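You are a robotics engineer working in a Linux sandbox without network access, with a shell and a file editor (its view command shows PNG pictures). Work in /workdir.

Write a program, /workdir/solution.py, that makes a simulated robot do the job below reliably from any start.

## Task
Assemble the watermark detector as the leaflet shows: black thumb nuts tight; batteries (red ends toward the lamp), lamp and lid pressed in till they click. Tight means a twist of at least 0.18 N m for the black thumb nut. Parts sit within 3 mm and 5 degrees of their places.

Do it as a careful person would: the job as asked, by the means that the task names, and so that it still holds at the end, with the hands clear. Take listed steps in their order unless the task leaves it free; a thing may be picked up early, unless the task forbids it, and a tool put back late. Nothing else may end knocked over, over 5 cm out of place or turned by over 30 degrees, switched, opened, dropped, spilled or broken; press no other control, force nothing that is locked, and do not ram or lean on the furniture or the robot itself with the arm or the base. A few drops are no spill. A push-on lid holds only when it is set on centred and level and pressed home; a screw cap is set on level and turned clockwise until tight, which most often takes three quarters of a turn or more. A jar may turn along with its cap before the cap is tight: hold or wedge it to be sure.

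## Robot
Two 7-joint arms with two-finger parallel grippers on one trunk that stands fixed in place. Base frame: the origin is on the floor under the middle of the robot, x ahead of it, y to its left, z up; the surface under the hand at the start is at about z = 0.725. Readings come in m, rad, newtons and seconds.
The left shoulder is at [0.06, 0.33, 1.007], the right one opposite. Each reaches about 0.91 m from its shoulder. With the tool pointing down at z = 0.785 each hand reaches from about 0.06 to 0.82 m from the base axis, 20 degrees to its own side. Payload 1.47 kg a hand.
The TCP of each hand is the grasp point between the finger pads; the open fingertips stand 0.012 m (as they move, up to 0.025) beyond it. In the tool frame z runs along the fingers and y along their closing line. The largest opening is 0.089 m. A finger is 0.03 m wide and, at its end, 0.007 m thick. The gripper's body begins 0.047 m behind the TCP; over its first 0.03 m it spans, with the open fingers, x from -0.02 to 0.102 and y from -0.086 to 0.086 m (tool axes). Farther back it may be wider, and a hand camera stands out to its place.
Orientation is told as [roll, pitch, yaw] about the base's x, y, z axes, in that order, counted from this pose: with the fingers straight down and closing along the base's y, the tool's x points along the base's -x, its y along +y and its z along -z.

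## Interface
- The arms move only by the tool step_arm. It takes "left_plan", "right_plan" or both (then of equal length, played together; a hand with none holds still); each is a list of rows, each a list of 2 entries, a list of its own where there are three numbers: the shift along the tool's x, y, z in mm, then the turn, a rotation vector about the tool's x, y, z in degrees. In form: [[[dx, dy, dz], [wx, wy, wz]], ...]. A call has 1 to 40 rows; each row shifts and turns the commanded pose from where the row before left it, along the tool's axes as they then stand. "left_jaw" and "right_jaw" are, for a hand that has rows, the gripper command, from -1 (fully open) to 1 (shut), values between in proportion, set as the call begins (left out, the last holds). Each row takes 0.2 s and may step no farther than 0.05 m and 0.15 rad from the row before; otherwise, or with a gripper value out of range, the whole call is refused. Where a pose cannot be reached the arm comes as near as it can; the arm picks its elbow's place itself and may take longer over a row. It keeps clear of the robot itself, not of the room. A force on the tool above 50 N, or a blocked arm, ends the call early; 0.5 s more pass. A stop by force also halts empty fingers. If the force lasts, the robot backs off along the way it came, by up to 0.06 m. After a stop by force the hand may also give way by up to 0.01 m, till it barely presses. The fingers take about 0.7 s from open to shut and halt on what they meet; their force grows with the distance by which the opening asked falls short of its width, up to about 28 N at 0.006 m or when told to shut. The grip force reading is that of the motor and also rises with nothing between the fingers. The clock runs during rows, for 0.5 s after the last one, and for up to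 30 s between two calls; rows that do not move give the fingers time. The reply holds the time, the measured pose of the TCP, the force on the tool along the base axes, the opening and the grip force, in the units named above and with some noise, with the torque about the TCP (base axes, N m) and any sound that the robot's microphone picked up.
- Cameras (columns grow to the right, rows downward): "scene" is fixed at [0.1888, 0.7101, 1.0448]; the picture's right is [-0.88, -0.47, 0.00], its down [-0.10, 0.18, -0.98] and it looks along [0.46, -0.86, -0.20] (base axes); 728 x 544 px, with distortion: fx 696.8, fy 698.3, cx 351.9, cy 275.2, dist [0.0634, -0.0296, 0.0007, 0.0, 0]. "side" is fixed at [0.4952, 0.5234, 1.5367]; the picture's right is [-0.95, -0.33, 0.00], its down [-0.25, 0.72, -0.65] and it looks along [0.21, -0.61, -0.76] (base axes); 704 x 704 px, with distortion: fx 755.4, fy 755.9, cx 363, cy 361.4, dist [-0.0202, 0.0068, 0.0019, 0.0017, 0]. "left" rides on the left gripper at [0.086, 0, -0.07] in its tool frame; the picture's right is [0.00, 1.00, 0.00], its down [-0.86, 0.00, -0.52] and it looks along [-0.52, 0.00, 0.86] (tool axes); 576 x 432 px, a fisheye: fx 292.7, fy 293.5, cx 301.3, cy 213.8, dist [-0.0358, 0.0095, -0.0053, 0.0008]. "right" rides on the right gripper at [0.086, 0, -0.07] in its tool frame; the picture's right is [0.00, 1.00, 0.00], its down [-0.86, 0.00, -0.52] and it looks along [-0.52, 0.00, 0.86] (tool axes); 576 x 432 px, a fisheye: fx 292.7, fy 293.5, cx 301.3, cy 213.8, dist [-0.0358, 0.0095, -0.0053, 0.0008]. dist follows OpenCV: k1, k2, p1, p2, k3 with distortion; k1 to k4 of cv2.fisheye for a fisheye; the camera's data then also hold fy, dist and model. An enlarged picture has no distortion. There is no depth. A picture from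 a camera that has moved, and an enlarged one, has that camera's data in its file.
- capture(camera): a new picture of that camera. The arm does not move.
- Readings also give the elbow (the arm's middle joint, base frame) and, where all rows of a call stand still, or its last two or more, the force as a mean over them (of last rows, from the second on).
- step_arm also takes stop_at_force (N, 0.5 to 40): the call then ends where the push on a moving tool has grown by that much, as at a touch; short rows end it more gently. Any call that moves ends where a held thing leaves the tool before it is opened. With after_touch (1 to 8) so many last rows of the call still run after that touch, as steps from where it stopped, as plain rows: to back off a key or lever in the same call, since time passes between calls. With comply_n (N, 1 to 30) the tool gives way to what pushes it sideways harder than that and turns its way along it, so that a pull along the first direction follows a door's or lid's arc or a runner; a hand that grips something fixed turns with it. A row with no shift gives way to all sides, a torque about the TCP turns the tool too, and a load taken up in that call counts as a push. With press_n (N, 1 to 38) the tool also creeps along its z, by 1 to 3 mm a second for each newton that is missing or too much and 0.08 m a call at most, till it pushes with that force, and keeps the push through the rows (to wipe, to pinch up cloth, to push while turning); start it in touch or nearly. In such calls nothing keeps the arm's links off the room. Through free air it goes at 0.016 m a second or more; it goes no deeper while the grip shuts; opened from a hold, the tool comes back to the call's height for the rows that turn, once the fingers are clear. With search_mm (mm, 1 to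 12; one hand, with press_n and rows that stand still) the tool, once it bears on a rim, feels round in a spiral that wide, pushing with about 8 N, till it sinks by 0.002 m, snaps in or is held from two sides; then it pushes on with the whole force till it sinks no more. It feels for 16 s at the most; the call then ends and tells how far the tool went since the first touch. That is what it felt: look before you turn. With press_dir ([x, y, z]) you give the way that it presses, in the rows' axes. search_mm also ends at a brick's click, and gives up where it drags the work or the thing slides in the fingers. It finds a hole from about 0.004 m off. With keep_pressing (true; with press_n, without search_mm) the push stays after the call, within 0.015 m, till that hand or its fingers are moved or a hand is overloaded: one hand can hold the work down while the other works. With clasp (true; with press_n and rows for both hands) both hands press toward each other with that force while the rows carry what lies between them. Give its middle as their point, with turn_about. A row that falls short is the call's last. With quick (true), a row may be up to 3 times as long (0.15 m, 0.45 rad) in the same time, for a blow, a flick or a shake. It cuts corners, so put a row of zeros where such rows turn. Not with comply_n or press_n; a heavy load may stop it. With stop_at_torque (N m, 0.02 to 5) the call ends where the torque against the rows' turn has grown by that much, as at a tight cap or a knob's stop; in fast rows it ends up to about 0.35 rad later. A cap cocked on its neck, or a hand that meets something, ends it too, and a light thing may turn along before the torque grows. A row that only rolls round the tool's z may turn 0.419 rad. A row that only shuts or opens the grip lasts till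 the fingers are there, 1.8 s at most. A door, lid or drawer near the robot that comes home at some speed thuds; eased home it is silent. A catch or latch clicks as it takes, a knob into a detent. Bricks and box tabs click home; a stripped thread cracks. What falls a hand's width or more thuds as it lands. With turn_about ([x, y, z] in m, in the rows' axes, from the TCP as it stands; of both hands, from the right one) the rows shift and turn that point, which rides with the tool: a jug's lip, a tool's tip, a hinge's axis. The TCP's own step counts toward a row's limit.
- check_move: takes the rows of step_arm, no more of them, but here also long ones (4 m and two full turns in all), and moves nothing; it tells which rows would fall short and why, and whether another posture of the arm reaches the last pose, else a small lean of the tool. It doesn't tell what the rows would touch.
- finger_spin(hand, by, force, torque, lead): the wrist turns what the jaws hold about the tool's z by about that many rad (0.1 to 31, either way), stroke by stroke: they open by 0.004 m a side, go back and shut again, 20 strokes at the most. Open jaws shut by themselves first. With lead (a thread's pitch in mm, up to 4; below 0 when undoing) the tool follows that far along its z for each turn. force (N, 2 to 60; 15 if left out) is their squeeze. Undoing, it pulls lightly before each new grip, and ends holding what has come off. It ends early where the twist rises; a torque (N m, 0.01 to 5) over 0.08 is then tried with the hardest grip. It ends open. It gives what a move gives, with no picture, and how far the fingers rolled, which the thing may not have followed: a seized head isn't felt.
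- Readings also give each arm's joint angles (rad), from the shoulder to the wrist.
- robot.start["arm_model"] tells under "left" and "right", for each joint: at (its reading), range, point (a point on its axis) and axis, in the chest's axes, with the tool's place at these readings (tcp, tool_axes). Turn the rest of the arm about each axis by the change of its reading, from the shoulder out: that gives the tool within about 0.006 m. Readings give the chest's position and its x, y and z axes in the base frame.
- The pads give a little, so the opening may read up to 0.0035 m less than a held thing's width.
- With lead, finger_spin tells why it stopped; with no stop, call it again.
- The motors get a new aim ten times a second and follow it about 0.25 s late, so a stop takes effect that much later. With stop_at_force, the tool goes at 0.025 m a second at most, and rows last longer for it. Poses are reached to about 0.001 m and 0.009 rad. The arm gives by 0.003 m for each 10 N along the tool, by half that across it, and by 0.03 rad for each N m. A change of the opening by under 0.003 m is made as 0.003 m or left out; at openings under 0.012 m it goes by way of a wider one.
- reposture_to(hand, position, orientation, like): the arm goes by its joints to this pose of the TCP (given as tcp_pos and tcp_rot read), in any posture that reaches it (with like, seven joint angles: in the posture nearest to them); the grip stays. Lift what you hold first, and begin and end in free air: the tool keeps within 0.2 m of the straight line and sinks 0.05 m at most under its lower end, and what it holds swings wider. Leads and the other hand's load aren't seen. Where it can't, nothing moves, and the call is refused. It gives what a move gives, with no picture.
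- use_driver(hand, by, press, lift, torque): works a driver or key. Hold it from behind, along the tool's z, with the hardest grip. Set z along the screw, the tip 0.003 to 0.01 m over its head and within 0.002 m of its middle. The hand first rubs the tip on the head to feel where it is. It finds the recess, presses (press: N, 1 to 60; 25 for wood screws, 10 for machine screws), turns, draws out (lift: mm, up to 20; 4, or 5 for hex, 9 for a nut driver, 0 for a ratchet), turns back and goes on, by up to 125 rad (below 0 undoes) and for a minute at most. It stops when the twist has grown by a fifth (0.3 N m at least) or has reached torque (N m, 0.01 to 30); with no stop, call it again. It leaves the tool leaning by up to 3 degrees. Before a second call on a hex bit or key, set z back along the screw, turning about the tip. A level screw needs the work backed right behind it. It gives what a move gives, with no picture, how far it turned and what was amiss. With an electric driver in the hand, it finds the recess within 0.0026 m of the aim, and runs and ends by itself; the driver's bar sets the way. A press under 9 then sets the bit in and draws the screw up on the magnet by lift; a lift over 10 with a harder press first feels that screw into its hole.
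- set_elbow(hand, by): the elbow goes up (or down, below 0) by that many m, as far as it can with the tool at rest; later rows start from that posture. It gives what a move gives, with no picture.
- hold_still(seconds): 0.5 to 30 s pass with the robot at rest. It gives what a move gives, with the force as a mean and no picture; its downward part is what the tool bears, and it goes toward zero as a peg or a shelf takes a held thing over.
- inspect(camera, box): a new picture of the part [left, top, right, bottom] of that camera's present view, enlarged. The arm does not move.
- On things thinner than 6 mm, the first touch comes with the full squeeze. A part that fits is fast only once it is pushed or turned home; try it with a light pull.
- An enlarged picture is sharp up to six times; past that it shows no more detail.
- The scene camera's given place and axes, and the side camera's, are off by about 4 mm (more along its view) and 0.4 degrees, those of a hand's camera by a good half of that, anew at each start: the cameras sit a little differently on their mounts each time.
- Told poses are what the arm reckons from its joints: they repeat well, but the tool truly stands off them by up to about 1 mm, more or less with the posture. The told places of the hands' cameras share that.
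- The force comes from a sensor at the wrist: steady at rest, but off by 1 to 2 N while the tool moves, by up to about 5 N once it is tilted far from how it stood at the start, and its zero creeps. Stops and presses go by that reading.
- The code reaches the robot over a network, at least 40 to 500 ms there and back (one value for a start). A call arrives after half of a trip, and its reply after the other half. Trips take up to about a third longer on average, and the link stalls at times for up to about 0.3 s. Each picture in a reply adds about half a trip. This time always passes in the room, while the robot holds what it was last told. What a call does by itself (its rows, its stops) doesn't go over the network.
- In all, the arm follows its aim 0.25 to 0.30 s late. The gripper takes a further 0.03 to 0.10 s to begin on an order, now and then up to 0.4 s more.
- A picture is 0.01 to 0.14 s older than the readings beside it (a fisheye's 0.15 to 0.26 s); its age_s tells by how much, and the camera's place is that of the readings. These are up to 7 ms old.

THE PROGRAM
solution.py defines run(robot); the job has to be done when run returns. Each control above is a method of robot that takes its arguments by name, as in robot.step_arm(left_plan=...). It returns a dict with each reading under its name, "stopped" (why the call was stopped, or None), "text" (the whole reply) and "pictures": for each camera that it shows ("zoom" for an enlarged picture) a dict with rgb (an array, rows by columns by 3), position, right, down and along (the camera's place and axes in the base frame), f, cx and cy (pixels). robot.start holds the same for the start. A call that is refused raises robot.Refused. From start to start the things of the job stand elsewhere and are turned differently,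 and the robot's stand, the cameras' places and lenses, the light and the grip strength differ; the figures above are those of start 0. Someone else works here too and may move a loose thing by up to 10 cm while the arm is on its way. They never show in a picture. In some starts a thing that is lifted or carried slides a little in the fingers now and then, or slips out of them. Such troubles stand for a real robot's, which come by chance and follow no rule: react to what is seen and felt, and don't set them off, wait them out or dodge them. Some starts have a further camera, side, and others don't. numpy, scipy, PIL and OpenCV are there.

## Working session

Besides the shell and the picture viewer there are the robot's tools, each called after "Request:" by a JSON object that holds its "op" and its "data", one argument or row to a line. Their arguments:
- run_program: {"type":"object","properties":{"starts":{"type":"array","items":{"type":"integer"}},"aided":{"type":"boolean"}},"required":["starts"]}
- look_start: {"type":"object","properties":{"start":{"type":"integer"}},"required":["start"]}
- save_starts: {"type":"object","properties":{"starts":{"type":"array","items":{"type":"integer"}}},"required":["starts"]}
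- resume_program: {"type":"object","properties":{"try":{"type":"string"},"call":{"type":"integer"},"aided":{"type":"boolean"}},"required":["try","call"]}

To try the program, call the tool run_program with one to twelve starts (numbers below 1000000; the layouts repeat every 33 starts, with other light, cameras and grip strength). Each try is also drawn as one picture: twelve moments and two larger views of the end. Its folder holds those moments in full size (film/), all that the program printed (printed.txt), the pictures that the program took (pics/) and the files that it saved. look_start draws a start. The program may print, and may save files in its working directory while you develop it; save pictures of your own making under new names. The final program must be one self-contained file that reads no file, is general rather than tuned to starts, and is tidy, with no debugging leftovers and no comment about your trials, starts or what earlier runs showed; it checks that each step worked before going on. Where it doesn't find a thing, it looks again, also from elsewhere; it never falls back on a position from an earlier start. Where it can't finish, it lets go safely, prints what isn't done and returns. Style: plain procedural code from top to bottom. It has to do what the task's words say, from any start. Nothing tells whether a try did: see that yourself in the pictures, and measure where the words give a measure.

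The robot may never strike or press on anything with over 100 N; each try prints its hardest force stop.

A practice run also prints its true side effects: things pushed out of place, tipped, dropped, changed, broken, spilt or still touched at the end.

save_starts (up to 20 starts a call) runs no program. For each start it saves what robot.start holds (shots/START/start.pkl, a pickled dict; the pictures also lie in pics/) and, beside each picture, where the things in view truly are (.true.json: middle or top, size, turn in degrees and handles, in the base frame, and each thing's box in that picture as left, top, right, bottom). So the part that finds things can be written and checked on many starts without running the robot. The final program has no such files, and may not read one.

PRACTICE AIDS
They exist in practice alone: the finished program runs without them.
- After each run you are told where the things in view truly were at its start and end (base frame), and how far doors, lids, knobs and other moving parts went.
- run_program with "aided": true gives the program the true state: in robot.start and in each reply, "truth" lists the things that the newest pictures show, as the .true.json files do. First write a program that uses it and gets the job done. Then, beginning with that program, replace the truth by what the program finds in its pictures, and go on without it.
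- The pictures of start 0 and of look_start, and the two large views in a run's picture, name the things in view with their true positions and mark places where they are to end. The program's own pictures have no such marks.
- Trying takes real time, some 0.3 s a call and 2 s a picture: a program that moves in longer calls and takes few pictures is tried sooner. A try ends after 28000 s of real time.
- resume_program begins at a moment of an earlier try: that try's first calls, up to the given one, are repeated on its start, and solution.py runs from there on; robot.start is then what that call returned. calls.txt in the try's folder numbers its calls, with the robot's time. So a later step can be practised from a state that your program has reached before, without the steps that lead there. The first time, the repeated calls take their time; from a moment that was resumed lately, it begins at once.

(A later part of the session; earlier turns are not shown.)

```bash
cd /workdir && cat src/f_find.py
```

```text
# ---------------------------------------------------------------- finding

OVERVIEW = [("left", 0.46, 0.2), ("left", 0.66, 0.16), ("right", 0.66, -0.22), ("right", 0.46, -0.26)]
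CLOSER_LOOKS = [("right", 0.45, -0.42), ("right", 0.7, -0.42), ("right", 0.7, -0.18), ("right", 0.45, -0.12),
                ("left", 0.45, 0.08), ("left", 0.7, 0.06), ("left", 0.72, 0.3), ("left", 0.45, 0.3)]
SURE, FAINT = 0.45, 0.3


def begin(robot):
    world.robot, world.reading, world.heard = robot, robot.start, []
    world.aim = {hand: tool(hand) for hand in HANDS}
    world.lens = {hand: robot.start["pictures"][hand] for hand in HANDS}
    world.camera_in_tool = {hand: inv(tool(hand)) @ camera_of(world.lens[hand]) for hand in HANDS}
    world.mount = {hand: np.eye(4) for hand in HANDS}
    world.base, world.held, world.active, world.placed, world.calibrated = None, None, HANDS[0], 0, []
    world.seatings, world.stands, world.loose, world.tint, world.last_seen = {}, [], [], {}, None
    world.fastened, world.handled, world.dismissed, world.tries, world.failed = set(), set(), [], [], []
    world.bare, world.paper, world.covered = np.zeros((3, *np.round((MAP_HIGH - MAP_LOW) / MAP_STEP).astype(int)), bool)
    for hand in HANDS:
        view = make_view(world.lens[hand], tool(hand), opening(hand), np.eye(4))
        world.tint[hand] = view.table
        note_table(view)


def note_table(view):
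    """Adds the view to the map of the bare table; the leaflets stand where that ends at white paper."""
    tint, shown = top_view(view, plane(TABLE, MAP_LOW, MAP_HIGH - MAP_STEP / 2, MAP_STEP))
    world.bare |= binary_opening(shown & (likeness(tint, COLOUR_INDEX["table"]) > 0.3))
    world.paper |= shown & (likeness(tint, COLOUR_INDEX["white"]) > 0.3)
    patches = label(binary_opening(world.bare | binary_erosion(world.covered, iterations=2), iterations=2))[0]
    table = patches == np.bincount(patches.ravel(), patches.ravel() > 0).argmax()
    ends = grey_closing(np.where(table.any(0), len(table) - table[::-1].argmax(0), 0), 7)
    papery = np.array([world.paper[end:end + 14, j].sum() > 2 and end > 0 for j, end in enumerate(ends)])
    papery = binary_opening(grey_closing(papery, 15), np.ones(15))
    world.leaflets = minimum_filter1d(np.where(papery, MAP_LOW[0] + (ends - 1) * MAP_STEP, 9.0), 7)


def missing():
    """The things still needed whose place is not known."""
    things = [BASE] * (world.base is None) + [step.thing for step in STEPS[world.placed:]]
    for part in world.loose:
        things.pop(next(k for k, thing in enumerate(things) if thing is part.thing))
    return things


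def is_among(thing, things):
    return any(thing is other for other in things)


def companions(thing, T):
    """What goes with the thing at T and hides some of it."""
    if thing is BASE:
        return [(solids, T @ seat) for solids, seat in built(world.placed)[1:]]
    return [(STANDS[thing.name], T)] if thing is FILTER and T[2, 2] > 0.99 and T[2, 3] < TABLE + 36 * MM else []


def laid(T, resting):
    """The resting pose at the place and heading of T."""
    return pose((T[0, 3], T[1, 3], 0), heading(T @ inv(resting))) @ resting


def recognise(thing, xy, view, restings):
    """The best fit of the thing, resting in one of these ways, near xy: its pose and score."""
    doubt, leeway = 0.015 * norm(view.camera[:3, 3] - np.r_[xy, TABLE]), (10, 10, 1.5, 0.3, 0.3, 10)
    best, found = -np.inf, (None, 0.0)
    for resting in restings:
        for guess, _ in scan(thing, resting, xy, view, 12 * MM + 0.3 * thing.half.max()):
            others = companions(thing, guess)
            T, score = judge(thing, guess, [view], leeway, others)
            if 0.2 < score < 0.6:
                nearby = [shifted(guess, np.array([x, y, 0]) * MM) for x, y in product((-2, 2), repeat=2)]
                T, score = best_of([(T, score)] + [judge(thing, other, [view], leeway, others) for other in nearby])
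            merit = score - 0.05 * ((T[2, 3] - resting[2, 3]) / doubt) ** 2 - 0.1 * (resting is not restings[0])
            if merit > best:
                best, found = merit, (laid(T, resting), score)
    return found


def fathom(thing, views, xy, known, seat):
    """The best fit of a thing near xy that may lie any way up: on the table, on something else or in its seat."""
    def resting_fit(guess, resting):
        T, score = judge(thing, guess, views, (10, 10, 0.5, 0.3, 0.3, 10), known)
        return laid(T, resting), score, 1.15

    def free_fit(guess):
        T, score = judge(thing, guess, views, (5, 5, 5, 10, 10, 10), known)
        level = on_table(thing, levelled(T))
        lies_flat = norm(T[2, :3] - level[2, :3]) < 4 * DEG and abs(T[2, 3] - level[2, 3]) < 2 * MM
        if lies_flat:
            return resting_fit(level, shifted(level, level[:3, 3] * [-1, -1, 0]))
        propped_up = buried(apply(T, thing.edges[:, :3]), known, -4 * MM).any()
        return T, score * (1 if propped_up else 0.5), 1

    def merit(found):
        T, score, bonus = found
        shown = sum(outline(thing, T, view, known).count for view in views)
        points = apply(T, thing.edges[:, :3])
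        sunk = buried(points, known) | (points[:, 2] < TABLE - 1.2 * MM)
        return score * bonus * shown ** 0.3 * np.exp(-5 * sunk.mean())

    middle = meeting_point(thing, views, xy, known)
    fits = [resting_fit(guess, resting) for resting in RESTINGS[thing.name] + distinct(thing, sides(thing))[1:]
            for guess, _ in scan(thing, resting, (xy + middle[:2]) / 2, views[0], 20 * MM)]
    ups = sorted(product(range(-2, 3), repeat=3), key=lambda up: (abs(up[1]), -np.abs(up).max() / (norm(up) + 0.1)))
    attitudes = [twist(np.r_[0, 0, middle[2], Rotation.align_vectors([UP], [up])[0].as_rotvec()])
                 for up in ups if np.abs(up).max() == 2]
    guesses = [guess for T in distinct(thing, attitudes) for guess in scan(thing, T, middle[:2], views[0], 12 * MM)]
    fits += [free_fit(fit(thing, guess, views, [], (8, 8, 8, 15, 15, 15), (6, 4, 3))[0])
             for guess, _ in sorted(guesses, key=lambda guess: -guess[1])[:20]]
    fits += [free_fit(seat)] if norm(seat[:2, 3] - xy) < 30 * MM else []
    fits += [free_fit(T @ turn) for T, _, _ in sorted(fits, key=merit)[-2:] for turn in look_alikes(thing)]
    return max(fits, key=merit, default=(None, 0.0))[:2]


def credible(thing, T, score):
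    """The base shows through the clear block, and its edges partly bear out a block that is not there."""
    return score - 0.3 * (thing is BLOCK and over_base(T[:3, 3]))


def next_seat(thing, count):
    return next(world.base @ seat_of(step) for step in STEPS[count:] if step.thing is thing)


def examine(hand, thing, xy, count):
    """Looks from two sides at a thing that has been out of control, with so many parts in the base; gives its pose and
    score."""
    point = np.r_[xy, TABLE + 25 * MM]
    targets, views = viewpoints(hand, point, 0.21), []
    if not len(targets):
        return None, 0.0
    calibrate(hand)
    rolls = roll_of(hand, targets)
    first = np.abs(rolls - last_joint(hand)).argmin()
    for target in targets[[first, np.abs(np.abs(rolls - rolls[first]) - 2).argmin()]]:
        travel(hand, target, WIDE_OPEN)
        views.append(look(hand, point, norm(thing.half) + 35 * MM))
    T, score = fathom(thing, views, xy, surroundings() + assembly(count), next_seat(thing, count))
    return T, score and credible(thing, T, score)


def note_stand(thing, T):
    """A thing that lies as it does on its rest tells where that is."""
    if thing.name in STANDS and np.allclose(T[2], RESTINGS[thing.name][0][2], atol=[0.03, 0.03, 0.03, MM]):
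        world.stands = [stand for stand in world.stands if norm(stand[1][:2, 3] - T[:2, 3]) > 12 * MM]
        world.stands.append((STANDS[thing.name], T))
        world.covered |= maximum_filter(footprint(world.stands[-1:]), 7)


def remember(thing, T):
    if thing is BASE:
        world.base = T
    else:
        world.loose.append(SimpleNamespace(thing=thing, pose=T))
    world.covered |= maximum_filter(footprint([(thing.solids, T)]), 11 if thing is BASE else 7)
    note_stand(thing, T)


def occupied(xy, within, kind=None):
    """Whether a known part, of this kind or of any, is so near."""
    parts = [(part.thing, part.pose) for part in world.loose]
    parts += [(step.thing, world.base @ seat_of(step)) for step in STEPS[:world.placed] if world.base is not None]
    return any(norm(xy - T[:2, 3]) < within for thing, T in parts if kind is None or thing is kind)


def look_for(hand, x, y, height, tilt=31 * DEG):
    """Looks down on this part of the table for whatever is missing; each likely patch gets a closer look."""
    use(hand)
    target = viewpoint(hand, np.array([x, y, TABLE]), height, 0.0, tilt)
    while (strain(hand, target) > 1 or leaflet_room(target) < 0.02) and target[0, 3] > 0.35:
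        target = shifted(target, (-0.02, 0, 0))
    travel(hand, target, None if world.held and world.held.hand == hand else WIDE_OPEN)
    view = look(hand)
    low, high = np.maximum(np.array([x, y]) - height, MAP_LOW), np.minimum(np.array([x, y]) + height, MAP_HIGH)
    things = {thing.name: thing for thing in missing()}
    for thing in [things[name] for name in things if name not in world.handled]:
        for xy in blobs(thing, view, low, high, [])[:4]:
            if is_among(thing, missing()) and not occupied(xy, 15 * MM):
                close = look(hand, np.r_[xy, TABLE + 15 * MM], norm(thing.half) + 25 * MM)
                T, score = recognise(thing, xy, close, RESTINGS[thing.name])
                if score > SURE and not occupied(T[:2, 3], 13 * MM):
                    remember(thing, T)
    note_table(view)
    for thing in [things[name] for name in things if name in world.handled and world.base is not None]:
        spots = blobs(thing, view, low, high, surroundings() + assembly(world.placed))[:2]
        for xy in [*spots, next_seat(thing, world.placed)[:2, 3]]:
            if is_among(thing, missing()) and sum(norm(xy - other) < 30 * MM for other in world.dismissed) < 2:
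                T, score = examine(hand, thing, xy, world.placed)
                if score > SURE and not occupied(T[:2, 3], 10 * MM, thing):
                    remember(thing, T)
                world.dismissed.append(xy)


def find(things):
    """Looks where something was last seen, then all over the table, until these things are found."""
    places = [place + (0.38,) for place in OVERVIEW] + [place + (0.28, 10 * DEG) for place in CLOSER_LOOKS]
    if world.last_seen is not None:
        x, y = world.last_seen[:2]
        places.sort(key=lambda place: (place[3] < 0.3, np.hypot(place[1] - x, place[2] - y)))
        hand = "left" if y > 0 else "right"
        places = [(hand, x + 0.02, y, 0.28), (hand, x, y, 0.28, 0.0)] + places
    world.dismissed = []
    for place in places:
        if any(is_among(thing, missing()) for thing in things):
            look_for(*place)
    lacking = [thing.name for thing in things if is_among(thing, missing())]
    if lacking:
        world.handled |= set(lacking) - {BASE.name}
        raise Trouble("found no " + " and no ".join(lacking))


def fit_base(view, others):
    """Brings the base's pose up to date from a view of it."""
    guess = pose((world.base[0, 3], world.base[1, 3], TABLE), heading(world.base))
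    T, share = fit(BASE, guess, [view], others, (3, 3, 0.4, 0.03, 0.03, 2))
    if share < 0.6:
        wider = fit(BASE, guess, [view], others, (10, 10, 0.4, 0.03, 0.03, 6), (9, 6, 3, 1.6, 0.9, 0.6))
        T, share = best_of([(T, share), wider])
    if share < 0.35:
        world.last_seen, world.base = world.base[:3, 3], None
        raise Trouble("the base is not where it was")
    world.base = T


def calibrate(hand):
    """Finds how the camera truly sits on the hand, from views of the base from several sides."""
    middle = apply(world.base, UP * PLATE * MM)
    targets = viewpoints(hand, middle, 0.24)
    if len(targets) < 8 or hand in world.calibrated:
        return
    use(hand)
    sights = []
    for target in targets[np.linspace(0, len(targets) - 1, 4).astype(int)][::1 if last_joint(hand) < 0 else -1]:
        travel(hand, target, WIDE_OPEN)
        view = look(hand, middle, 0.11)
        guesses = [world.base] + [T for T, _ in scan(BASE, RESTINGS[BASE.name][0], middle[:2], view, 25 * MM)]
        T, share = best_of(fit(BASE, guess, [view], companions(BASE, guess), (10, 10, 10, 3, 3, 3),
                               (6, 3, 1.6, 0.9, 0.6, 0.6)) for guess in guesses)
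        if share > 0.5:
            sights.append((view.told, inv(view.camera) @ T))
    if len(sights) < 4:
        world.last_seen, world.base = middle, None
        raise Trouble("the base is not where it was")

    def errors(x):
        base, scale = pose((x[6], x[7], TABLE), x[8]), np.repeat([0.4 * MM, 0.003], 3)
        rows = [untwist(inv(base) @ told @ twist(x[:6]) @ seen) / scale for told, seen in sights]
        return np.concatenate(rows + [x[:6] / np.repeat([4 * MM, 0.005], 3)])

    x = least_squares(errors, np.r_[np.zeros(6), world.base[:2, 3], heading(world.base)], loss="soft_l1", x_scale=MM).x
    world.mount[hand], world.base = twist(x[:6]), pose((x[6], x[7], TABLE), x[8])
    world.calibrated.append(hand)
```

```bash
cd /workdir && cat src/g_job.py
```

```text
# ---------------------------------------------------------------- handling

NUDGES = [(0, 0)] * 2 + [(r * np.cos(k * 1.05), r * np.sin(k * 1.05)) for r in (0.8, 1.6) for k in (0, 3, 1, 4, 2, 5)]
ROLL, PITCH, NUT_GAP, OVER_NUT = 2.5, 1 * MM, 36 * MM, 21.8 * MM
ATTEMPTS = 14
TIGHT = 0.235  # N m: the twist asked for, with a margin


def forget(part):
    world.last_seen = part.pose[:3, 3]
    world.loose = [other for other in world.loose if other is not part]


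def turned_fit(thing, T, view, others):
    """The best fit of the thing near T, whichever way round it lies."""
    return best_of(judge(thing, T @ turn, [view], (3, 3, 1, 1, 1, 3), others) for turn in look_alikes(thing))


def misses(part):
    """How often a part has been tried where this one lies."""
    return sum(norm(part.pose[:3, 3] - place) < 20 * MM for place in world.tries)


def sight(hand, part):
    """Brings the part's pose up to date from close by; less is asked of one that has been found there again."""
    thing, before = part.thing, part.pose
    others = assembly(world.placed) + companions(thing, before)
    restings = [shifted(before, before[:3, 3] * [-1, -1, 0])] if thing.name in world.handled else RESTINGS[thing.name]
    view = look(hand, before[:3, 3], norm(thing.half) + 15 * MM)
    T, score = judge(thing, before, [view], (10, 10, 0.2, 0.3, 0.3, 10), others)
    anew, better = recognise(thing, before[:2, 3], view, restings)
    if thing.name in world.handled:
        anew, better = best_of([(anew, better), turned_fit(thing, T, view, others)])
    if better > score + 0.05:
        T, score = judge(thing, anew, [view], (3, 3, 0.2, 0.3, 0.3, 3), others)
    if score < FAINT / misses(part):
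        forget(part)
        raise Trouble(f"the {thing.name} is not where it was")
    part.pose = T = min((T @ turn for turn in symmetries(thing)), key=lambda other: norm(other - before))
    note_stand(thing, T)
    moved = untwist(inv(before) @ T)
    if norm(moved[:3]) > 12 * MM or norm(moved[3:]) > 16 * DEG or abs(T[2, 3] - before[2, 3]) > 2.5 * MM:
        raise Trouble(f"the {thing.name} lies otherwise than it seemed")


def close_on(hand, target, width, spare, name, thin=False):
    """Comes down on the thing, feeling its way, and grips it. For a thin thing the tips go right down to the table."""
    up = unit(UP - target[2, 1] * target[:3, 1])
    glide(hand, straight(world.aim[hand], shifted(target, up * 0.03), 0.02), width + spare)
    if move(hand, shifted(target, up * MM), 0.005, stop_at_force=6, settle=1):
        raise Trouble(f"the fingers met something on the way down to the {name}")
    home_in(hand, target, 0.7 * MM, 3)
    if thin:
        play(hand, [], width + 4 * MM, settle=2)
        lower(hand, 7 * MM, 2.5, 0.001)
    play(hand, [], 0.0, settle=1)
    if abs(opening(hand) - width) > 2.5 * MM:
        raise Trouble(f"the fingers did not close on the {name}")


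def let_go(hand, gap):
    play(hand, [], gap, settle=2)
    world.held = None
    rise(hand, 0.04)


def pick(way):
    """Grips the part and lifts it. One that the fingers keep missing is looked for anew."""
    hand, part = way.hand, way.part
    world.tries.append(part.pose[:3, 3])
    if misses(part) == 3:
        world.handled.add(part.thing.name)
        forget(part)
        raise Trouble(f"the {part.thing.name} can't be gripped as it seems to lie")
    use(hand)
    travel(hand, shifted(part.pose @ way.grip, UP * 0.05), min(way.width + 30 * MM, WIDE_OPEN))
    sight(hand, part)
    world.handled.add(part.thing.name)
    thin = part.pose[2, 3] + half_height(part.thing, part.pose) < TABLE + 7.5 * MM
    world.failed.append(part.pose @ way.grip)
    close_on(hand, part.pose @ way.grip, way.width, SPARE, part.thing.name, thin)
    off = untwist(inv(tool(hand)) @ part.pose @ way.grip)
    way.held = way.gripped = twist(off * [1, 0, 1, 0, 1, 0]) @ inv(way.grip)
    world.held, world.tries, world.failed = way, [], []
    glide(hand, straight(world.aim[hand], shifted(world.aim[hand], UP * 0.02), 0.005))


def set_down(way, goal):
    hand = way.hand
    use(hand)
    travel(hand, shifted(goal @ inv(way.held), UP * 0.025))
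    if not lower(hand, 0.035, 4, 0.003):
        raise Trouble(f"the {way.part.thing.name} did not come to rest on the table")
    way.part.pose = shifted(goal, ((tool(hand) @ way.held)[:3, 3] - goal[:3, 3]) * [1, 1, 0])
    let_go(hand, way.width + SPARE)


def put_aside(way):
    """Sets the held part down on a free spot of the table, as nearly upright as the hand can."""
    part = way.part
    goals = np.array([free_places(part, side) for side in sides(part.thing)])
    costs = np.array([10 * quarter_turns(part.thing, side) + np.arange(goals.shape[1]) * 0.002 for side in goals[:, 0]])
    goals, tools = goals.reshape(-1, 4, 4), goals.reshape(-1, 4, 4) @ inv(way.held)
    costs = costs.ravel() + lean_cost(tools) - 3 * np.minimum(tips_over_table(tools, way.width) / MM, 0)
    room = clearance(tools, way.width + SPARE, surroundings(part) + assembly(world.placed))
    costs += effort(tools)[HANDS.index(way.hand)] + crowding(room, 2 * MM)
    if not np.isfinite(costs).any():
        raise Trouble(f"there is no place to set the {part.thing.name} down")
    set_down(way, goals[costs.argmin()])


def slide_base(way):
    """Draws the base over the table to its new place."""
    hand, others = way.hand, assembly(world.placed)[1:]
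    use(hand)
    travel(hand, shifted(world.base @ way.grip, UP * 0.07), WIDE_OPEN)
    fit_base(look(hand, apply(world.base, UP * PLATE * MM), 0.11), others)
    start = world.base
    close_on(hand, start @ way.grip, way.width, 10 * MM, BASE.name)
    stopped = play(hand, [between(start, way.goal, share) @ way.grip for share in np.arange(1, 37) / 36], settle=2)
    T = tool(hand) @ inv(way.grip)
    world.base = pose((T[0, 3], T[1, 3], TABLE), heading(T))
    world.covered |= maximum_filter(footprint(assembly(0)), 11)
    let_go(hand, way.width + 10 * MM)
    rise(hand, 0.03, WIDE_OPEN)
    fit_base(look(hand, apply(world.base, UP * PLATE * MM), 0.11), assembly(world.placed)[1:])
    if stopped:
        raise Trouble("the base did not slide freely")


def shove(number, part):
    """Pushes a part that can't be gripped where it lies; afterwards it and the base are looked at anew."""
    way = shoving(number, part)
    if way is None:
        raise Trouble(f"no hand can get at the {part.thing.name}")
    hand = way.hand
    calibrate(hand)
    use(hand)
    travel(hand, shifted(way.start, UP * 0.05), 0.0)
    part.pose, world.calibrated, world.tries = shifted(part.pose, way.shift / 2), [], []
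    world.handled.add(part.thing.name)
    forget(part)
    if lower(hand, 0.053 if tips_over_table(way.start, 0.0) < 2 * MM else 0.05, 4, 0.003):
        move(hand, shifted(world.aim[hand], UP * 0.8 * MM))
    move(hand, shifted(world.aim[hand], way.shift), 0.004, stop_at_force=12, settle=1)
    move(hand, shifted(world.aim[hand], -unit(way.shift) * 4 * MM))
    rise(hand, 0.05)


def in_seat(number, T):
    """Whether the part at T lies in its seat, pressed home or not."""
    step, off = STEPS[number], off_seat(number, T)
    return (norm(off[:2]) < 2 * MM and abs(off[2]) < (step.rest + 2.5) * MM
            and norm(off[3:5]) < (5 + step.rest) * DEG and abs(off[5]) < 16 * DEG)


def count_in(part):
    world.loose = [other for other in world.loose if other is not part]
    world.handled.discard(part.thing.name)
    world.placed += 1


def count_out(number):
    world.placed, world.last_seen = number, (world.base @ seat_of(STEPS[number]))[:3, 3]
    world.handled.add(STEPS[number].thing.name)


def bring(number):
    """Gets the part for this step into its seat. Of two alike, one that has fallen onto the base goes first."""
    thing = STEPS[number].thing
    for _ in range(8):
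        find([BASE, thing])
        parts = [part for part in world.loose if part.thing is thing]
        parts = [part for part in parts if over_base(part.pose[:3, 3])] or parts
        for part in parts:
            if in_seat(number, part.pose) and misses(part) < 4:
                return count_in(part)
        way = choose(number, parts)
        if way and misses(way.part) < 5:
            calibrate(way.hand)
            pick(way)
            if way.goal is None:
                return insert(number, way)
            set_down(way, way.goal)
            continue
        slide = None if way or over_base(parts[0].pose[:3, 3]) else better_place(number)
        if slide:
            slide_base(slide)
        else:
            shove(number, way.part if way else parts[0])
    raise Trouble(f"the {thing.name} does not get to its place")


def measure(number, way):
    """Sees the held part and the base in one picture; the part may have slid in the fingers."""
    hand, thing, others = way.hand, way.part.thing, assembly(number)
    T, axes = tool(hand) @ way.held, tool(hand)[:3, :3]
    view = look(hand, (T[:3, 3] + (world.base @ way.seat)[:3, 3]) / 2, 0.065)
    fit_base(view, others[1:] + [(thing.solids, T)])
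    T, score = judge(thing, T, [view], (2, 1, 0.3, 0.5, 1, 0.5), others, axes)
    slid, better = best_of(judge(thing, shifted(tool(hand) @ way.gripped, axes[:, 2] * dz * MM), [view],
                                 (1.5, 1, 4, 0.5, 6, 0.5), others, axes) for dz in (-4, 0, 4, 8))
    if max(score, better) > 0.05:
        way.held = inv(tool(hand)) @ (slid if better > max(1.12 * score, score + 0.03) else T)


def insert(number, way):
    """Lowers the held part into its seat, and tries a little to the side where it catches on the rim."""
    hand, step = way.hand, STEPS[number]

    def above(height, nudge=(0, 0)):
        return shifted(world.base @ way.seat @ inv(way.held), np.r_[nudge, height] * MM)

    travel(hand, above(step.rim + 30))
    measure(number, way)
    glide(hand, straight(world.aim[hand], above(step.rim + 10), 0.01))
    measure(number, way)
    for nudge in NUDGES:
        move(hand, above(step.rim + 3), 0.004, settle=2, stop_at_force=10)
        if opening(hand) < way.width - 3 * MM:
            break
        measure(number, way)
        home_in(hand, above(step.rim + 2.5, nudge))
        lower(hand, (step.rim - step.rest + 5) * MM)
        if tool(hand)[2, 3] < above(step.rest + 2)[2, 3]:
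            let_go(hand, letting_go(way.width))
            return count_in(way.part)
        glide(hand, straight(world.aim[hand], at_height(world.aim[hand], above(step.rim + 3)[2, 3]), 0.004))
    raise Trouble(f"the {step.thing.name} does not go into its seat")


def telling_viewpoints(hand, thing, T, others):
    """The poses from which the hand sees much of the thing's outline, the nearest first."""
    targets, lens = viewpoints(hand, T[:3, 3], 0.19), world.lens[hand]
    cameras = [SimpleNamespace(lens=lens, rgb=lens["rgb"], camera=at @ world.camera_in_tool[hand]) for at in targets]
    counts = np.array([outline(thing, T, camera, others).count for camera in cameras])
    return sorted((at for at, count in zip(targets, counts) if count >= 0.7 * counts.max()),
                  key=lambda at: abs(roll_of(hand, at) - last_joint(hand)))


def seat_height(number):
    """Looks at the part that was put in last, and gives how far above its seat it is. If it is not there, it counts as
    loose again, unless it is a nut that has been turned on its thread."""
    step, thing, point = STEPS[number], STEPS[number].thing, (world.base @ seat_of(STEPS[number]))[:3, 3]
    hand = max(HANDS, key=lambda h: len(viewpoints(h, point, 0.19)) + 12 * (h == world.active))
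    use(hand)
    targets = telling_viewpoints(hand, thing, world.base @ seat_of(step), assembly(number))
    for target in targets[::1 + len(targets) // 3]:
        travel(hand, target, WIDE_OPEN)
        view = look(hand, point, 0.075)
        fit_base(view, assembly(number + 1)[1:])
        seat = world.base @ seat_of(step)
        T, score = best_of(judge(thing, shifted(seat, UP * dz * MM), [view], (0.3, 0.3, 3, 2, 2, 1), assembly(number))
                           for dz in np.arange(0, step.rest + 3.1, 3))
        right_way_round = score > 0.8 * turned_fit(thing, T, view, assembly(number))[1]
        if in_seat(number, T) and right_way_round and credible(thing, T, score) > SURE:
            return T[2, 3] - point[2]
    T, score = examine(hand, thing, point[:2], number)
    if score > FAINT and in_seat(number, T):
        return T[2, 3] - point[2]
    if number not in world.fastened:
        count_out(number)
        if score > SURE:
            remember(thing, T)
    raise Trouble(f"the {thing.name} does not sit in its place")


def press(number):
    """Presses the part home with the closed fingertips until it clicks."""
    step = STEPS[number]
    top = np.array(step.seat) * MM + UP * step.thing.half[2]
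    grips = np.array([tips_at(top, yaw * DEG, tilt, 0.0, 0.5 * MM) for yaw in range(0, 360, 90) for tilt in TILTS[:5]])
    tools = world.base @ grips
    costs = effort(tools) + 3 * lean_cost(tools) + crowding(clearance(grips, 0.0, built(number)), 1.5 * MM)
    way = cheapest(costs + 0.05 * norm(tools - tool(world.active), axis=(1, 2)), SimpleNamespace(target=tools))
    if way is None:
        raise Trouble(f"no hand can press on the {step.thing.name}")
    calibrate(way.hand)
    use(way.hand)
    travel(way.hand, shifted(way.target, UP * 0.02), 0.0)
    for force in (20, 33):
        home_in(way.hand, shifted(way.target, UP * (step.rest + 3) * MM), 0.7 * MM, 3)
        lower(way.hand, (step.rest + 6 + 0.5 * force) * MM, force, 0.001)
        glide(way.hand, straight(world.aim[way.hand], shifted(way.target, UP * 0.012), 0.005))
        if any("snap" in line or "click" in line for line in world.heard):
            return
    if seat_height(number) > 0.7 * MM:
        count_out(number)
        world.tries += [world.last_seen] * 2
        raise Trouble(f"the {step.thing.name} has not clicked home")


def turn(hand, by, row=0.41, **options):
    """Rolls the tool about its axis; going forward it sinks with the thread."""
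    count = int(abs(by) / row) + 1
    whole = np.array([0, 0, max(by, 0) / (2 * np.pi) * PITCH, 0, 0, by])
    return play(hand, [world.aim[hand] @ twist(whole * (i + 1) / count) for i in range(count)], **options)


def twist_felt(hand):
    return world.reading[hand + "_torque"][2]


def see_posts(hand):
    fit_base(look(hand, apply(world.base, np.array([POCKET - 20, 0, PLATE]) * MM), 0.085), assembly(world.placed)[1:])


def stroke(hand, angle, gently):
    """Turns the gripped nut till the angle or the wrist's range is used up, the fingers begin to slide down it, or it
    is tight. The hand bears on it, so that the base stays put. Gives the angle turned and whether it is tight."""
    first, level, tight = last_joint(hand), tool(hand)[2, 3], False
    last = min(first + angle, ROLL)
    move(hand, shifted(world.aim[hand], -UP * (3 if gently else 1) * MM), settle=2)
    while not tight and last_joint(hand) < last - 0.2 and tool(hand)[2, 3] > level - 1.5 * MM:
        by, row = (min(last - last_joint(hand), 0.6), 0.101) if gently else (last - last_joint(hand), 0.41)
        stopped = turn(hand, by, row, settle=2, stop_at_torque=float(np.clip(TIGHT - twist_felt(hand), 0.1, 0.3)))
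        if stopped and "torque" not in world.reading["stopped"]:
            raise Trouble(f"the turning was stopped ({world.reading['stopped']})")
        tight = stopped or twist_felt(hand) > TIGHT - 0.02
        if not tight and twist_felt(hand) > 0.08:
            see_posts(hand)
    move(hand, at_height(world.aim[hand], tool(hand)[2, 3]))
    return last_joint(hand) - first, tight


def screw(number, height, turns, gently):
    """Turns the nut down its post, stroke by stroke. Gives the angle turned and whether it ended tight."""
    def over_nut(hand, angle):
        left = max(height - angle / (2 * np.pi) * PITCH, 0)
        return rolled(hand, (world.base @ seat_of(STEPS[number]))[:3, 3] + UP * (left + OVER_NUT), -UP, -ROLL)

    way = cheapest(np.diag(effort(np.array([over_nut(hand, 0) for hand in HANDS])))[:, None], SimpleNamespace())
    if way is None:
        raise Trouble("no hand can turn the nut")
    hand, turned = way.hand, 0.0
    calibrate(hand)
    use(hand)
    travel(hand, shifted(over_nut(hand, 0), UP * 0.04), 0.06)
    see_posts(hand)
    close_on(hand, over_nut(hand, 0), 2 * NUT.half[0], 10 * MM, NUT.name)
    world.fastened.add(number)
    for _ in range(12):
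        angle, tight = stroke(hand, turns * 2 * np.pi - turned, gently)
        turned += angle
        if tight or turned > turns * 2 * np.pi - 0.5:
            break
        play(hand, [], NUT_GAP, settle=1)
        turn(hand, -ROLL - last_joint(hand))
        move(hand, at_height(world.aim[hand], over_nut(hand, turned)[2, 3]), settle=1)
        play(hand, [], 0.0, settle=1)
    let_go(hand, NUT_GAP)
    return turned, tight


def run_down(number):
    """Runs the nut down its post till it is nearly on the frame."""
    for _ in range(3):
        height = seat_height(number)
        if height < 2.2 * MM:
            return
        screw(number, height, min(height / PITCH - 1, 5), False)
    raise Trouble("the nut does not run down its post")


def tighten(numbers):
    """Tightens the nuts by turns, so that the frame stays level, until neither gives any more."""
    for round_ in range(8):
        turned, tight = screw(numbers[round_ % 2], 1.5 * MM * (round_ < 2), 4, True)
        if not tight:
            raise Trouble("the nut does not get tight")
        if round_ >= 2 and turned < 0.25:
            return
    raise Trouble("the nuts keep giving way")


def carry_out(number):
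    step = STEPS[number]
    if world.placed <= number:
        bring(number)
    find([BASE])
    if step.thing is NUT:
        run_down(number)
        if STEPS[number - 1].thing is NUT:
            tighten((number, number - 1))
    else:
        seat_height(number)
        if step.clicks:
            press(number)
    world.tries, world.heard = [], []


def recover():
    """Frees the hand after trouble: a part that it still holds is set down, one that it has lost is looked for."""
    way, hand = world.held, world.held.hand if world.held else world.active
    world.aim = {side: tool(side) for side in HANDS}
    play(hand, [], settle=4)
    if way and opening(hand) < 2 * MM:
        way.part.pose, world.held = tool(hand), None
        forget(way.part)
    if world.held is None:
        play(hand, [], opening(hand) + 8 * MM, settle=2)
    rise(hand, max(TRAVEL - tool(hand)[2, 3], 0))
    if world.held:
        find([BASE])
        put_aside(way)


def persist(work, *arguments):
    """Tries the work again after each trouble, up to a limit; tells whether it got done."""
    for attempt in range(ATTEMPTS):
        try:
            if attempt:
                recover()
            work(*arguments)
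            return True
        except Trouble as trouble:
            print("Trouble:", trouble)
    return False


def prepare():
    """Finds the base and the parts, and draws the base to where the hands can work on it."""
    for place in OVERVIEW:
        look_for(*place, 0.38)
    find([BASE])
    try:
        find(missing())
    except Trouble as trouble:
        print("So far", trouble)
    for _ in range(2):
        way = better_place(0)
        if way:
            calibrate(way.hand)
            slide_base(way)


def clear_hands():
    for hand in HANDS:
        park(hand)


def run(robot):
    begin(robot)
    done = 0
    if persist(prepare):
        while done < len(STEPS) and persist(carry_out, done):
            done += 1
    if done < len(STEPS):
        print("Not done:", ", ".join(step.thing.name for step in STEPS[done:]))
        persist(recover)
    else:
        print("The detector is assembled.")
    persist(clear_hands)
```

```bash
cd /workdir && cat src/d_motion.py
```

```text
# ---------------------------------------------------------------- moving

world = SimpleNamespace()
FINGERS_DOWN = np.diag([-1.0, 1.0, -1.0, 1.0])
SHOULDER = {"left": np.array([0.06, 0.33, 1.007]), "right": np.array([0.06, -0.33, 1.007])}
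UPPER_ARM, FOREARM, WRIST_OFFSET, WRIST_TO_TCP = 0.2977, 0.3512, 0.076, 0.247
WIDE_OPEN = 0.089
TRAVEL = TABLE + 0.15
STILL = [[0.0, 0.0, 0.0], [0.0, 0.0, 0.0]]
MAP_LOW, MAP_HIGH, MAP_STEP = np.array([0.25, -0.8]), np.array([1.1, 0.65]), 5 * MM
LEAFLET_TOP, LEAFLET_LEAN = TABLE + 0.28, 0.36
# Outer points of the hand with its fingers shut; the first three of each side go along as they open.
HULL = np.array([(x, y * s, z) for s in (-1, 1) for x, y, z in (
    (-15, 11, 22), (15, 11, 22), (0, 46, -50), (0, 0, 25), (-27, 52, -47), (27, 52, -47), (112, 22, -62),
    (112, 22, -104), (70, 22, -62), (-56, 20, -80), (-48, 52, -140), (48, 52, -140))]) * MM
SPREAD = np.array([(0, s * (k < 3) / 2, 0) for s in (-1, 1) for k in range(12)])


def tool(hand):
    roll, pitch, yaw = world.reading[hand + "_tcp_rot"]
    return pose(world.reading[hand + "_tcp_pos"], yaw, pitch, roll) @ FINGERS_DOWN


def opening(hand):
    return world.reading[hand + "_finger_gap"]


def last_joint(hand):
    """The wrist's roll, counted the way that tightens a nut."""
    return world.reading[hand + "_joint angles"][6] * (1 if hand == "right" else -1)


def wrist(hand, position, z):
    """With the elbow up: the arm's stretch as a share of its length, the tool's x where the last joint is in the
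    middle of its range, and how well that is defined. In line with the forearm, the wrist stays the right way up."""
    flange = position - WRIST_TO_TCP * z - SHOULDER[hand]
    forearm = unit(flange)
    for _ in range(3):
        ahead = forearm - dot(forearm, z) * z + 8 * np.maximum(dot(forearm, z) - 0.88, 0) * (UP - dot(UP, z) * z)
        line = flange - WRIST_OFFSET * unit(ahead)
        length = norm(line, axis=-1, keepdims=True)
        bend = 0.22 + np.arccos(np.clip((length ** 2 + FOREARM ** 2 - UPPER_ARM ** 2) / (2 * length * FOREARM), -1, 1))
        forearm = unit(line) * np.cos(bend) - unit(UP - dot(UP, unit(line)) * unit(line)) * np.sin(bend)
    return length[..., 0] / (UPPER_ARM + FOREARM), unit(ahead), norm(ahead, axis=-1)


def roll_of(hand, T):
    ahead = wrist(hand, T[..., :3, 3], T[..., :3, 2])[1]
    return np.arctan2(-dot(ahead, T[..., :3, 1]), dot(ahead, T[..., :3, 0]))[..., 0]


def rolled(hand, position, z, roll):
    """The tool pose at this place, pointing along z, with the last joint rolled so far."""
    ahead = wrist(hand, np.array(position), z)[1]
    x = ahead * np.cos(roll) + np.cross(z, ahead) * np.sin(roll)
    T = np.eye(4)
    T[:3] = np.stack([x, np.cross(z, x), z, position], 1)
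    return T


def leaflet_room(tools, gaps=WIDE_OPEN):
    """How far the hand stays in front of the leaflets at these tool poses and openings."""
    points = (HULL + np.multiply.outer(gaps, SPREAD)) @ tools[..., :3, :3].swapaxes(-1, -2) + tools[..., None, :3, 3]
    column = np.clip(((points[..., 1] - MAP_LOW[1]) / MAP_STEP).astype(int), 0, len(world.leaflets) - 1)
    room = world.leaflets[column] + LEAFLET_LEAN * (points[..., 2] - TABLE) - points[..., 0]
    return np.maximum(room, points[..., 2] - LEAFLET_TOP).min(-1)


def crowding(room, fair, least=None):
    """What it costs to have so little room: steeply more below a fair amount, and infinite below the least."""
    cost = np.exp(-np.maximum(room - fair, 0) / (1.5 * fair)) + 8 * np.maximum(1 - room / fair, 0)
    return np.where(room > (least or fair), cost, np.inf)


def strain(hand, T):
    """What it costs the arm to hold these tool poses: 0 at ease, infinite out of reach."""
    stretch, ahead, defined = wrist(hand, T[..., :3, 3], T[..., :3, 2])
    roll = np.arccos(np.clip(dot(ahead, T[..., :3, 0])[..., 0], -1, 1))
    out = T[..., :3, 3] - WRIST_TO_TCP * T[..., :3, 2] - SHOULDER[hand]
    across = np.arctan2(-out[..., 1] * np.sign(SHOULDER[hand][1]), out[..., 0])
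    cost = np.maximum(stretch - 0.93, 0) * 25 + np.maximum(roll - 2.4, 0) * 3 + np.maximum(across - 0.6, 0) * 3
    return np.where((stretch < 0.985) & (roll < 2.85) & (defined > 0.3) & (across < 0.9), cost, np.inf)


def straight(start, end, step, turn=0.1):
    """Poses at even steps from start to end."""
    by = untwist(inv(start) @ end)
    count = int(max(norm(by[:3]) / step, norm(by[3:]) / turn)) + 1
    return [start @ twist(by * (i + 1) / count) for i in range(count)]


def swing(hand, start, end, step):
    """Poses from start to end that turn the way round which the last joint allows."""
    first, last = last_joint(hand) + wrap(roll_of(hand, start) - last_joint(hand)), roll_of(hand, end)
    tilt = norm(end[:3, 2] - start[:3, 2])
    count = int(max(norm(end[:3, 3] - start[:3, 3]) / step, abs(last - first) / 0.12, tilt / 0.08)) + 1
    path = []
    for share in np.arange(1, count + 1) / count:
        between = start + (end - start) * share
        T = rolled(hand, between[:3, 3], unit(between[:3, 2]), first + (last - first) * share)
        path += straight(path[-1] if path else start, T, 0.048, 0.145)
    return path


def play(hand, path, gap=None, settle=0, **options):
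    """Runs the hand along the poses; gap is the opening asked of the fingers. Tells whether it was stopped."""
    poses = [world.aim[hand]] + list(path)
    steps = [untwist(inv(a) @ b) for a, b in zip(poses, poses[1:])]
    rows = [[(s[:3] / MM).tolist(), (s[3:] / DEG).tolist()] for s in steps] + [STILL] * settle
    if gap is not None:
        options[hand + "_jaw"] = float(np.clip(1 - 2 * gap / WIDE_OPEN, -1, 1))
    for first in range(0, len(rows), 40):
        try:
            world.reading = world.robot.step_arm(**{hand + "_plan": rows[first:first + 40]}, **options)
        except world.robot.Refused as refusal:
            raise Trouble(f"a move was refused ({refusal})")
        world.heard += [line for line in world.reading["text"].splitlines() if line.startswith("heard")]
        if world.reading["stopped"]:
            world.aim[hand] = tool(hand)
            return True
    world.aim[hand] = poses[-1]
    return False


def move(hand, target, step=0.03, **options):
    return play(hand, straight(world.aim[hand], target, step), **options)


def glide(hand, path, gap=None):
    """Runs through free air, where nothing should stop the hand, and comes to rest."""
    if play(hand, path, gap, settle=2):
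        raise Trouble(f"the {hand} hand was stopped on its way ({world.reading['stopped']})")
    if norm(world.aim[hand][:3, 3] - tool(hand)[:3, 3]) > 2 * MM:
        world.aim[hand] = tool(hand)


def rise(hand, height, gap=None):
    glide(hand, straight(world.aim[hand], shifted(world.aim[hand], UP * height), 0.012), gap)


def route(hand, target):
    """Up, across and down to the target; drawn back toward the robot where a leaflet is in the way."""
    start, step = world.aim[hand], 0.025 if world.held else 0.04
    near = untwist(inv(start) @ target)
    if norm(near[:2]) < 0.015 and norm(near[3:]) < 0.2:
        return straight(start, target, step / 2)
    first, last = (at_height(T, max(T[2, 3], TRAVEL)) for T in (start, target))
    for back in (0, 0.06, 0.12, 0.2):
        a, b = (shifted(T, (-np.clip(T[0, 3] - 0.5, 0, back), 0, 0)) for T in (first, last))
        across = swing(hand, a, b, step)
        if leaflet_room(np.array(across)).min() > 15 * MM:
            break
    if back:
        across = straight(first, a, step) + across + straight(b, last, step)
    return straight(start, first, step) + across + straight(last, target, step / 2)


def wound_up(hand):
    """The shoulder's first and third joints may turn against each other till one is at its end."""
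    return np.abs(world.reading[hand + "_joint angles"])[[0, 2]].max() > 2.6


def unwind(hand):
    place = SHOULDER[hand] * [1, 0.85, 1] + [0.46, 0, 0]
    glide(hand, route(hand, rolled(hand, place, -UP, np.clip(last_joint(hand), -2, 2))))
    for ahead in (0.05, 0.1, 0.0):
        try:
            world.reading = world.robot.set_elbow(hand=hand, by=0.2)
            like = np.array(world.reading[hand + "_joint angles"]) * [0, 0, 0, 1, 0, 1, 1]
            world.reading = world.robot.reposture_to(hand=hand, position=(place + [ahead, 0, 0]).tolist(),
                                                     orientation=world.reading[hand + "_tcp_rot"], like=like.tolist())
            break
        except world.robot.Refused as refusal:
            print(f"The {hand} arm did not change its posture: {refusal}")
    world.aim[hand] = tool(hand)


def travel(hand, target, gap=None):
    for last in (False, False, True):
        glide(hand, route(hand, target), gap)
        off = untwist(inv(tool(hand)) @ target)
        if wound_up(hand) and not last:
            unwind(hand)
        elif norm(off[:3]) < 4 * MM and norm(off[3:]) < 3 * DEG:
            return
        world.aim[hand] = tool(hand)
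    raise Trouble(f"the {hand} hand did not get where it was sent")


def park(hand):
    place = np.array([0.36, 0.44 * np.sign(SHOULDER[hand][1]), TABLE + 0.27])
    if norm(world.aim[hand][:3, 3] - place) > 0.02:
        glide(hand, route(hand, rolled(hand, place, -UP, np.clip(last_joint(hand), -2, 2))))


def use(hand):
    park("right" if hand == "left" else "left")
    world.active = hand


def home_in(hand, target, within=0.3 * MM, tries=6):
    """The joints stick and slip by about a millimetre: nudges the aim till the measured pose is on target."""
    for _ in range(tries):
        now = tool(hand)
        shift = target[:3, 3] - now[:3, 3]
        turn = Rotation.from_matrix(target[:3, :3] @ now[:3, :3].T).as_rotvec()
        if norm(shift[:2]) < within and abs(shift[2]) < 0.7 * MM and norm(turn) < 0.4 * DEG:
            return
        aim = shifted(world.aim[hand], shift * (1.0 if norm(shift) > 1.5 * MM else 0.7))
        aim[:3, :3] = Rotation.from_rotvec(0.8 * turn).as_matrix() @ aim[:3, :3]
        if move(hand, aim, 0.005, settle=1, stop_at_force=12):
            return


def lower(hand, by, force=5, step=0.002):
    """Goes straight down till it meets something; tells whether it did."""
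    return move(hand, shifted(world.aim[hand], -UP * by), step, stop_at_force=force, settle=1)


def look(hand, point=None, radius=None):
    """A view from the hand's camera: all of it, or enlarged round the point."""
    if point is None:
        picture = world.robot.capture(camera=hand)["pictures"][hand]
    else:
        camera = tool(hand) @ world.camera_in_tool[hand] @ world.mount[hand]
        lens = world.lens[hand]
        height, width = lens["rgb"].shape[:2]
        middle = pixels(SimpleNamespace(lens=lens, camera=camera), point)
        half = int(np.clip(lens["f"] * np.arctan2(radius, norm(point - camera[:3, 3])), 48, 170))
        u, v = (int(np.clip(m, half, size - half)) for m, size in zip(middle, (width, height)))
        picture = world.robot.inspect(camera=hand, box=[u - half, v - half, u + half, v + half])["pictures"]["zoom"]
    return make_view(picture, tool(hand), opening(hand), world.mount[hand], world.tint[hand])


def viewpoint(hand, point, distance, roll, tilt):
    """The tool pose, tilted away from the shoulder, from which the camera looks straight at the point."""
    z = unit((point - SHOULDER[hand]) * [1, 1, 0]) * np.sin(tilt) - UP * np.cos(tilt)
    T = rolled(hand, point - 0.1 * z, z, roll)
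    return shifted(T, point - apply(T @ world.camera_in_tool[hand], UP * distance))


def viewpoints(hand, point, distance):
    """The poses from which the hand can look at the point, in the order of their roll."""
    for tilt in np.array([0, 12, 24]) * DEG:
        poses = np.array([viewpoint(hand, point, distance, roll, tilt) for roll in np.arange(-2.6, 2.61, 0.2)])
        poses = poses[(strain(hand, poses) < 1.2) & (leaflet_room(poses) > 0.02) & (poses[:, 2, 3] > TABLE + 0.11)]
        if len(poses) > 14:
            break
    return poses
```

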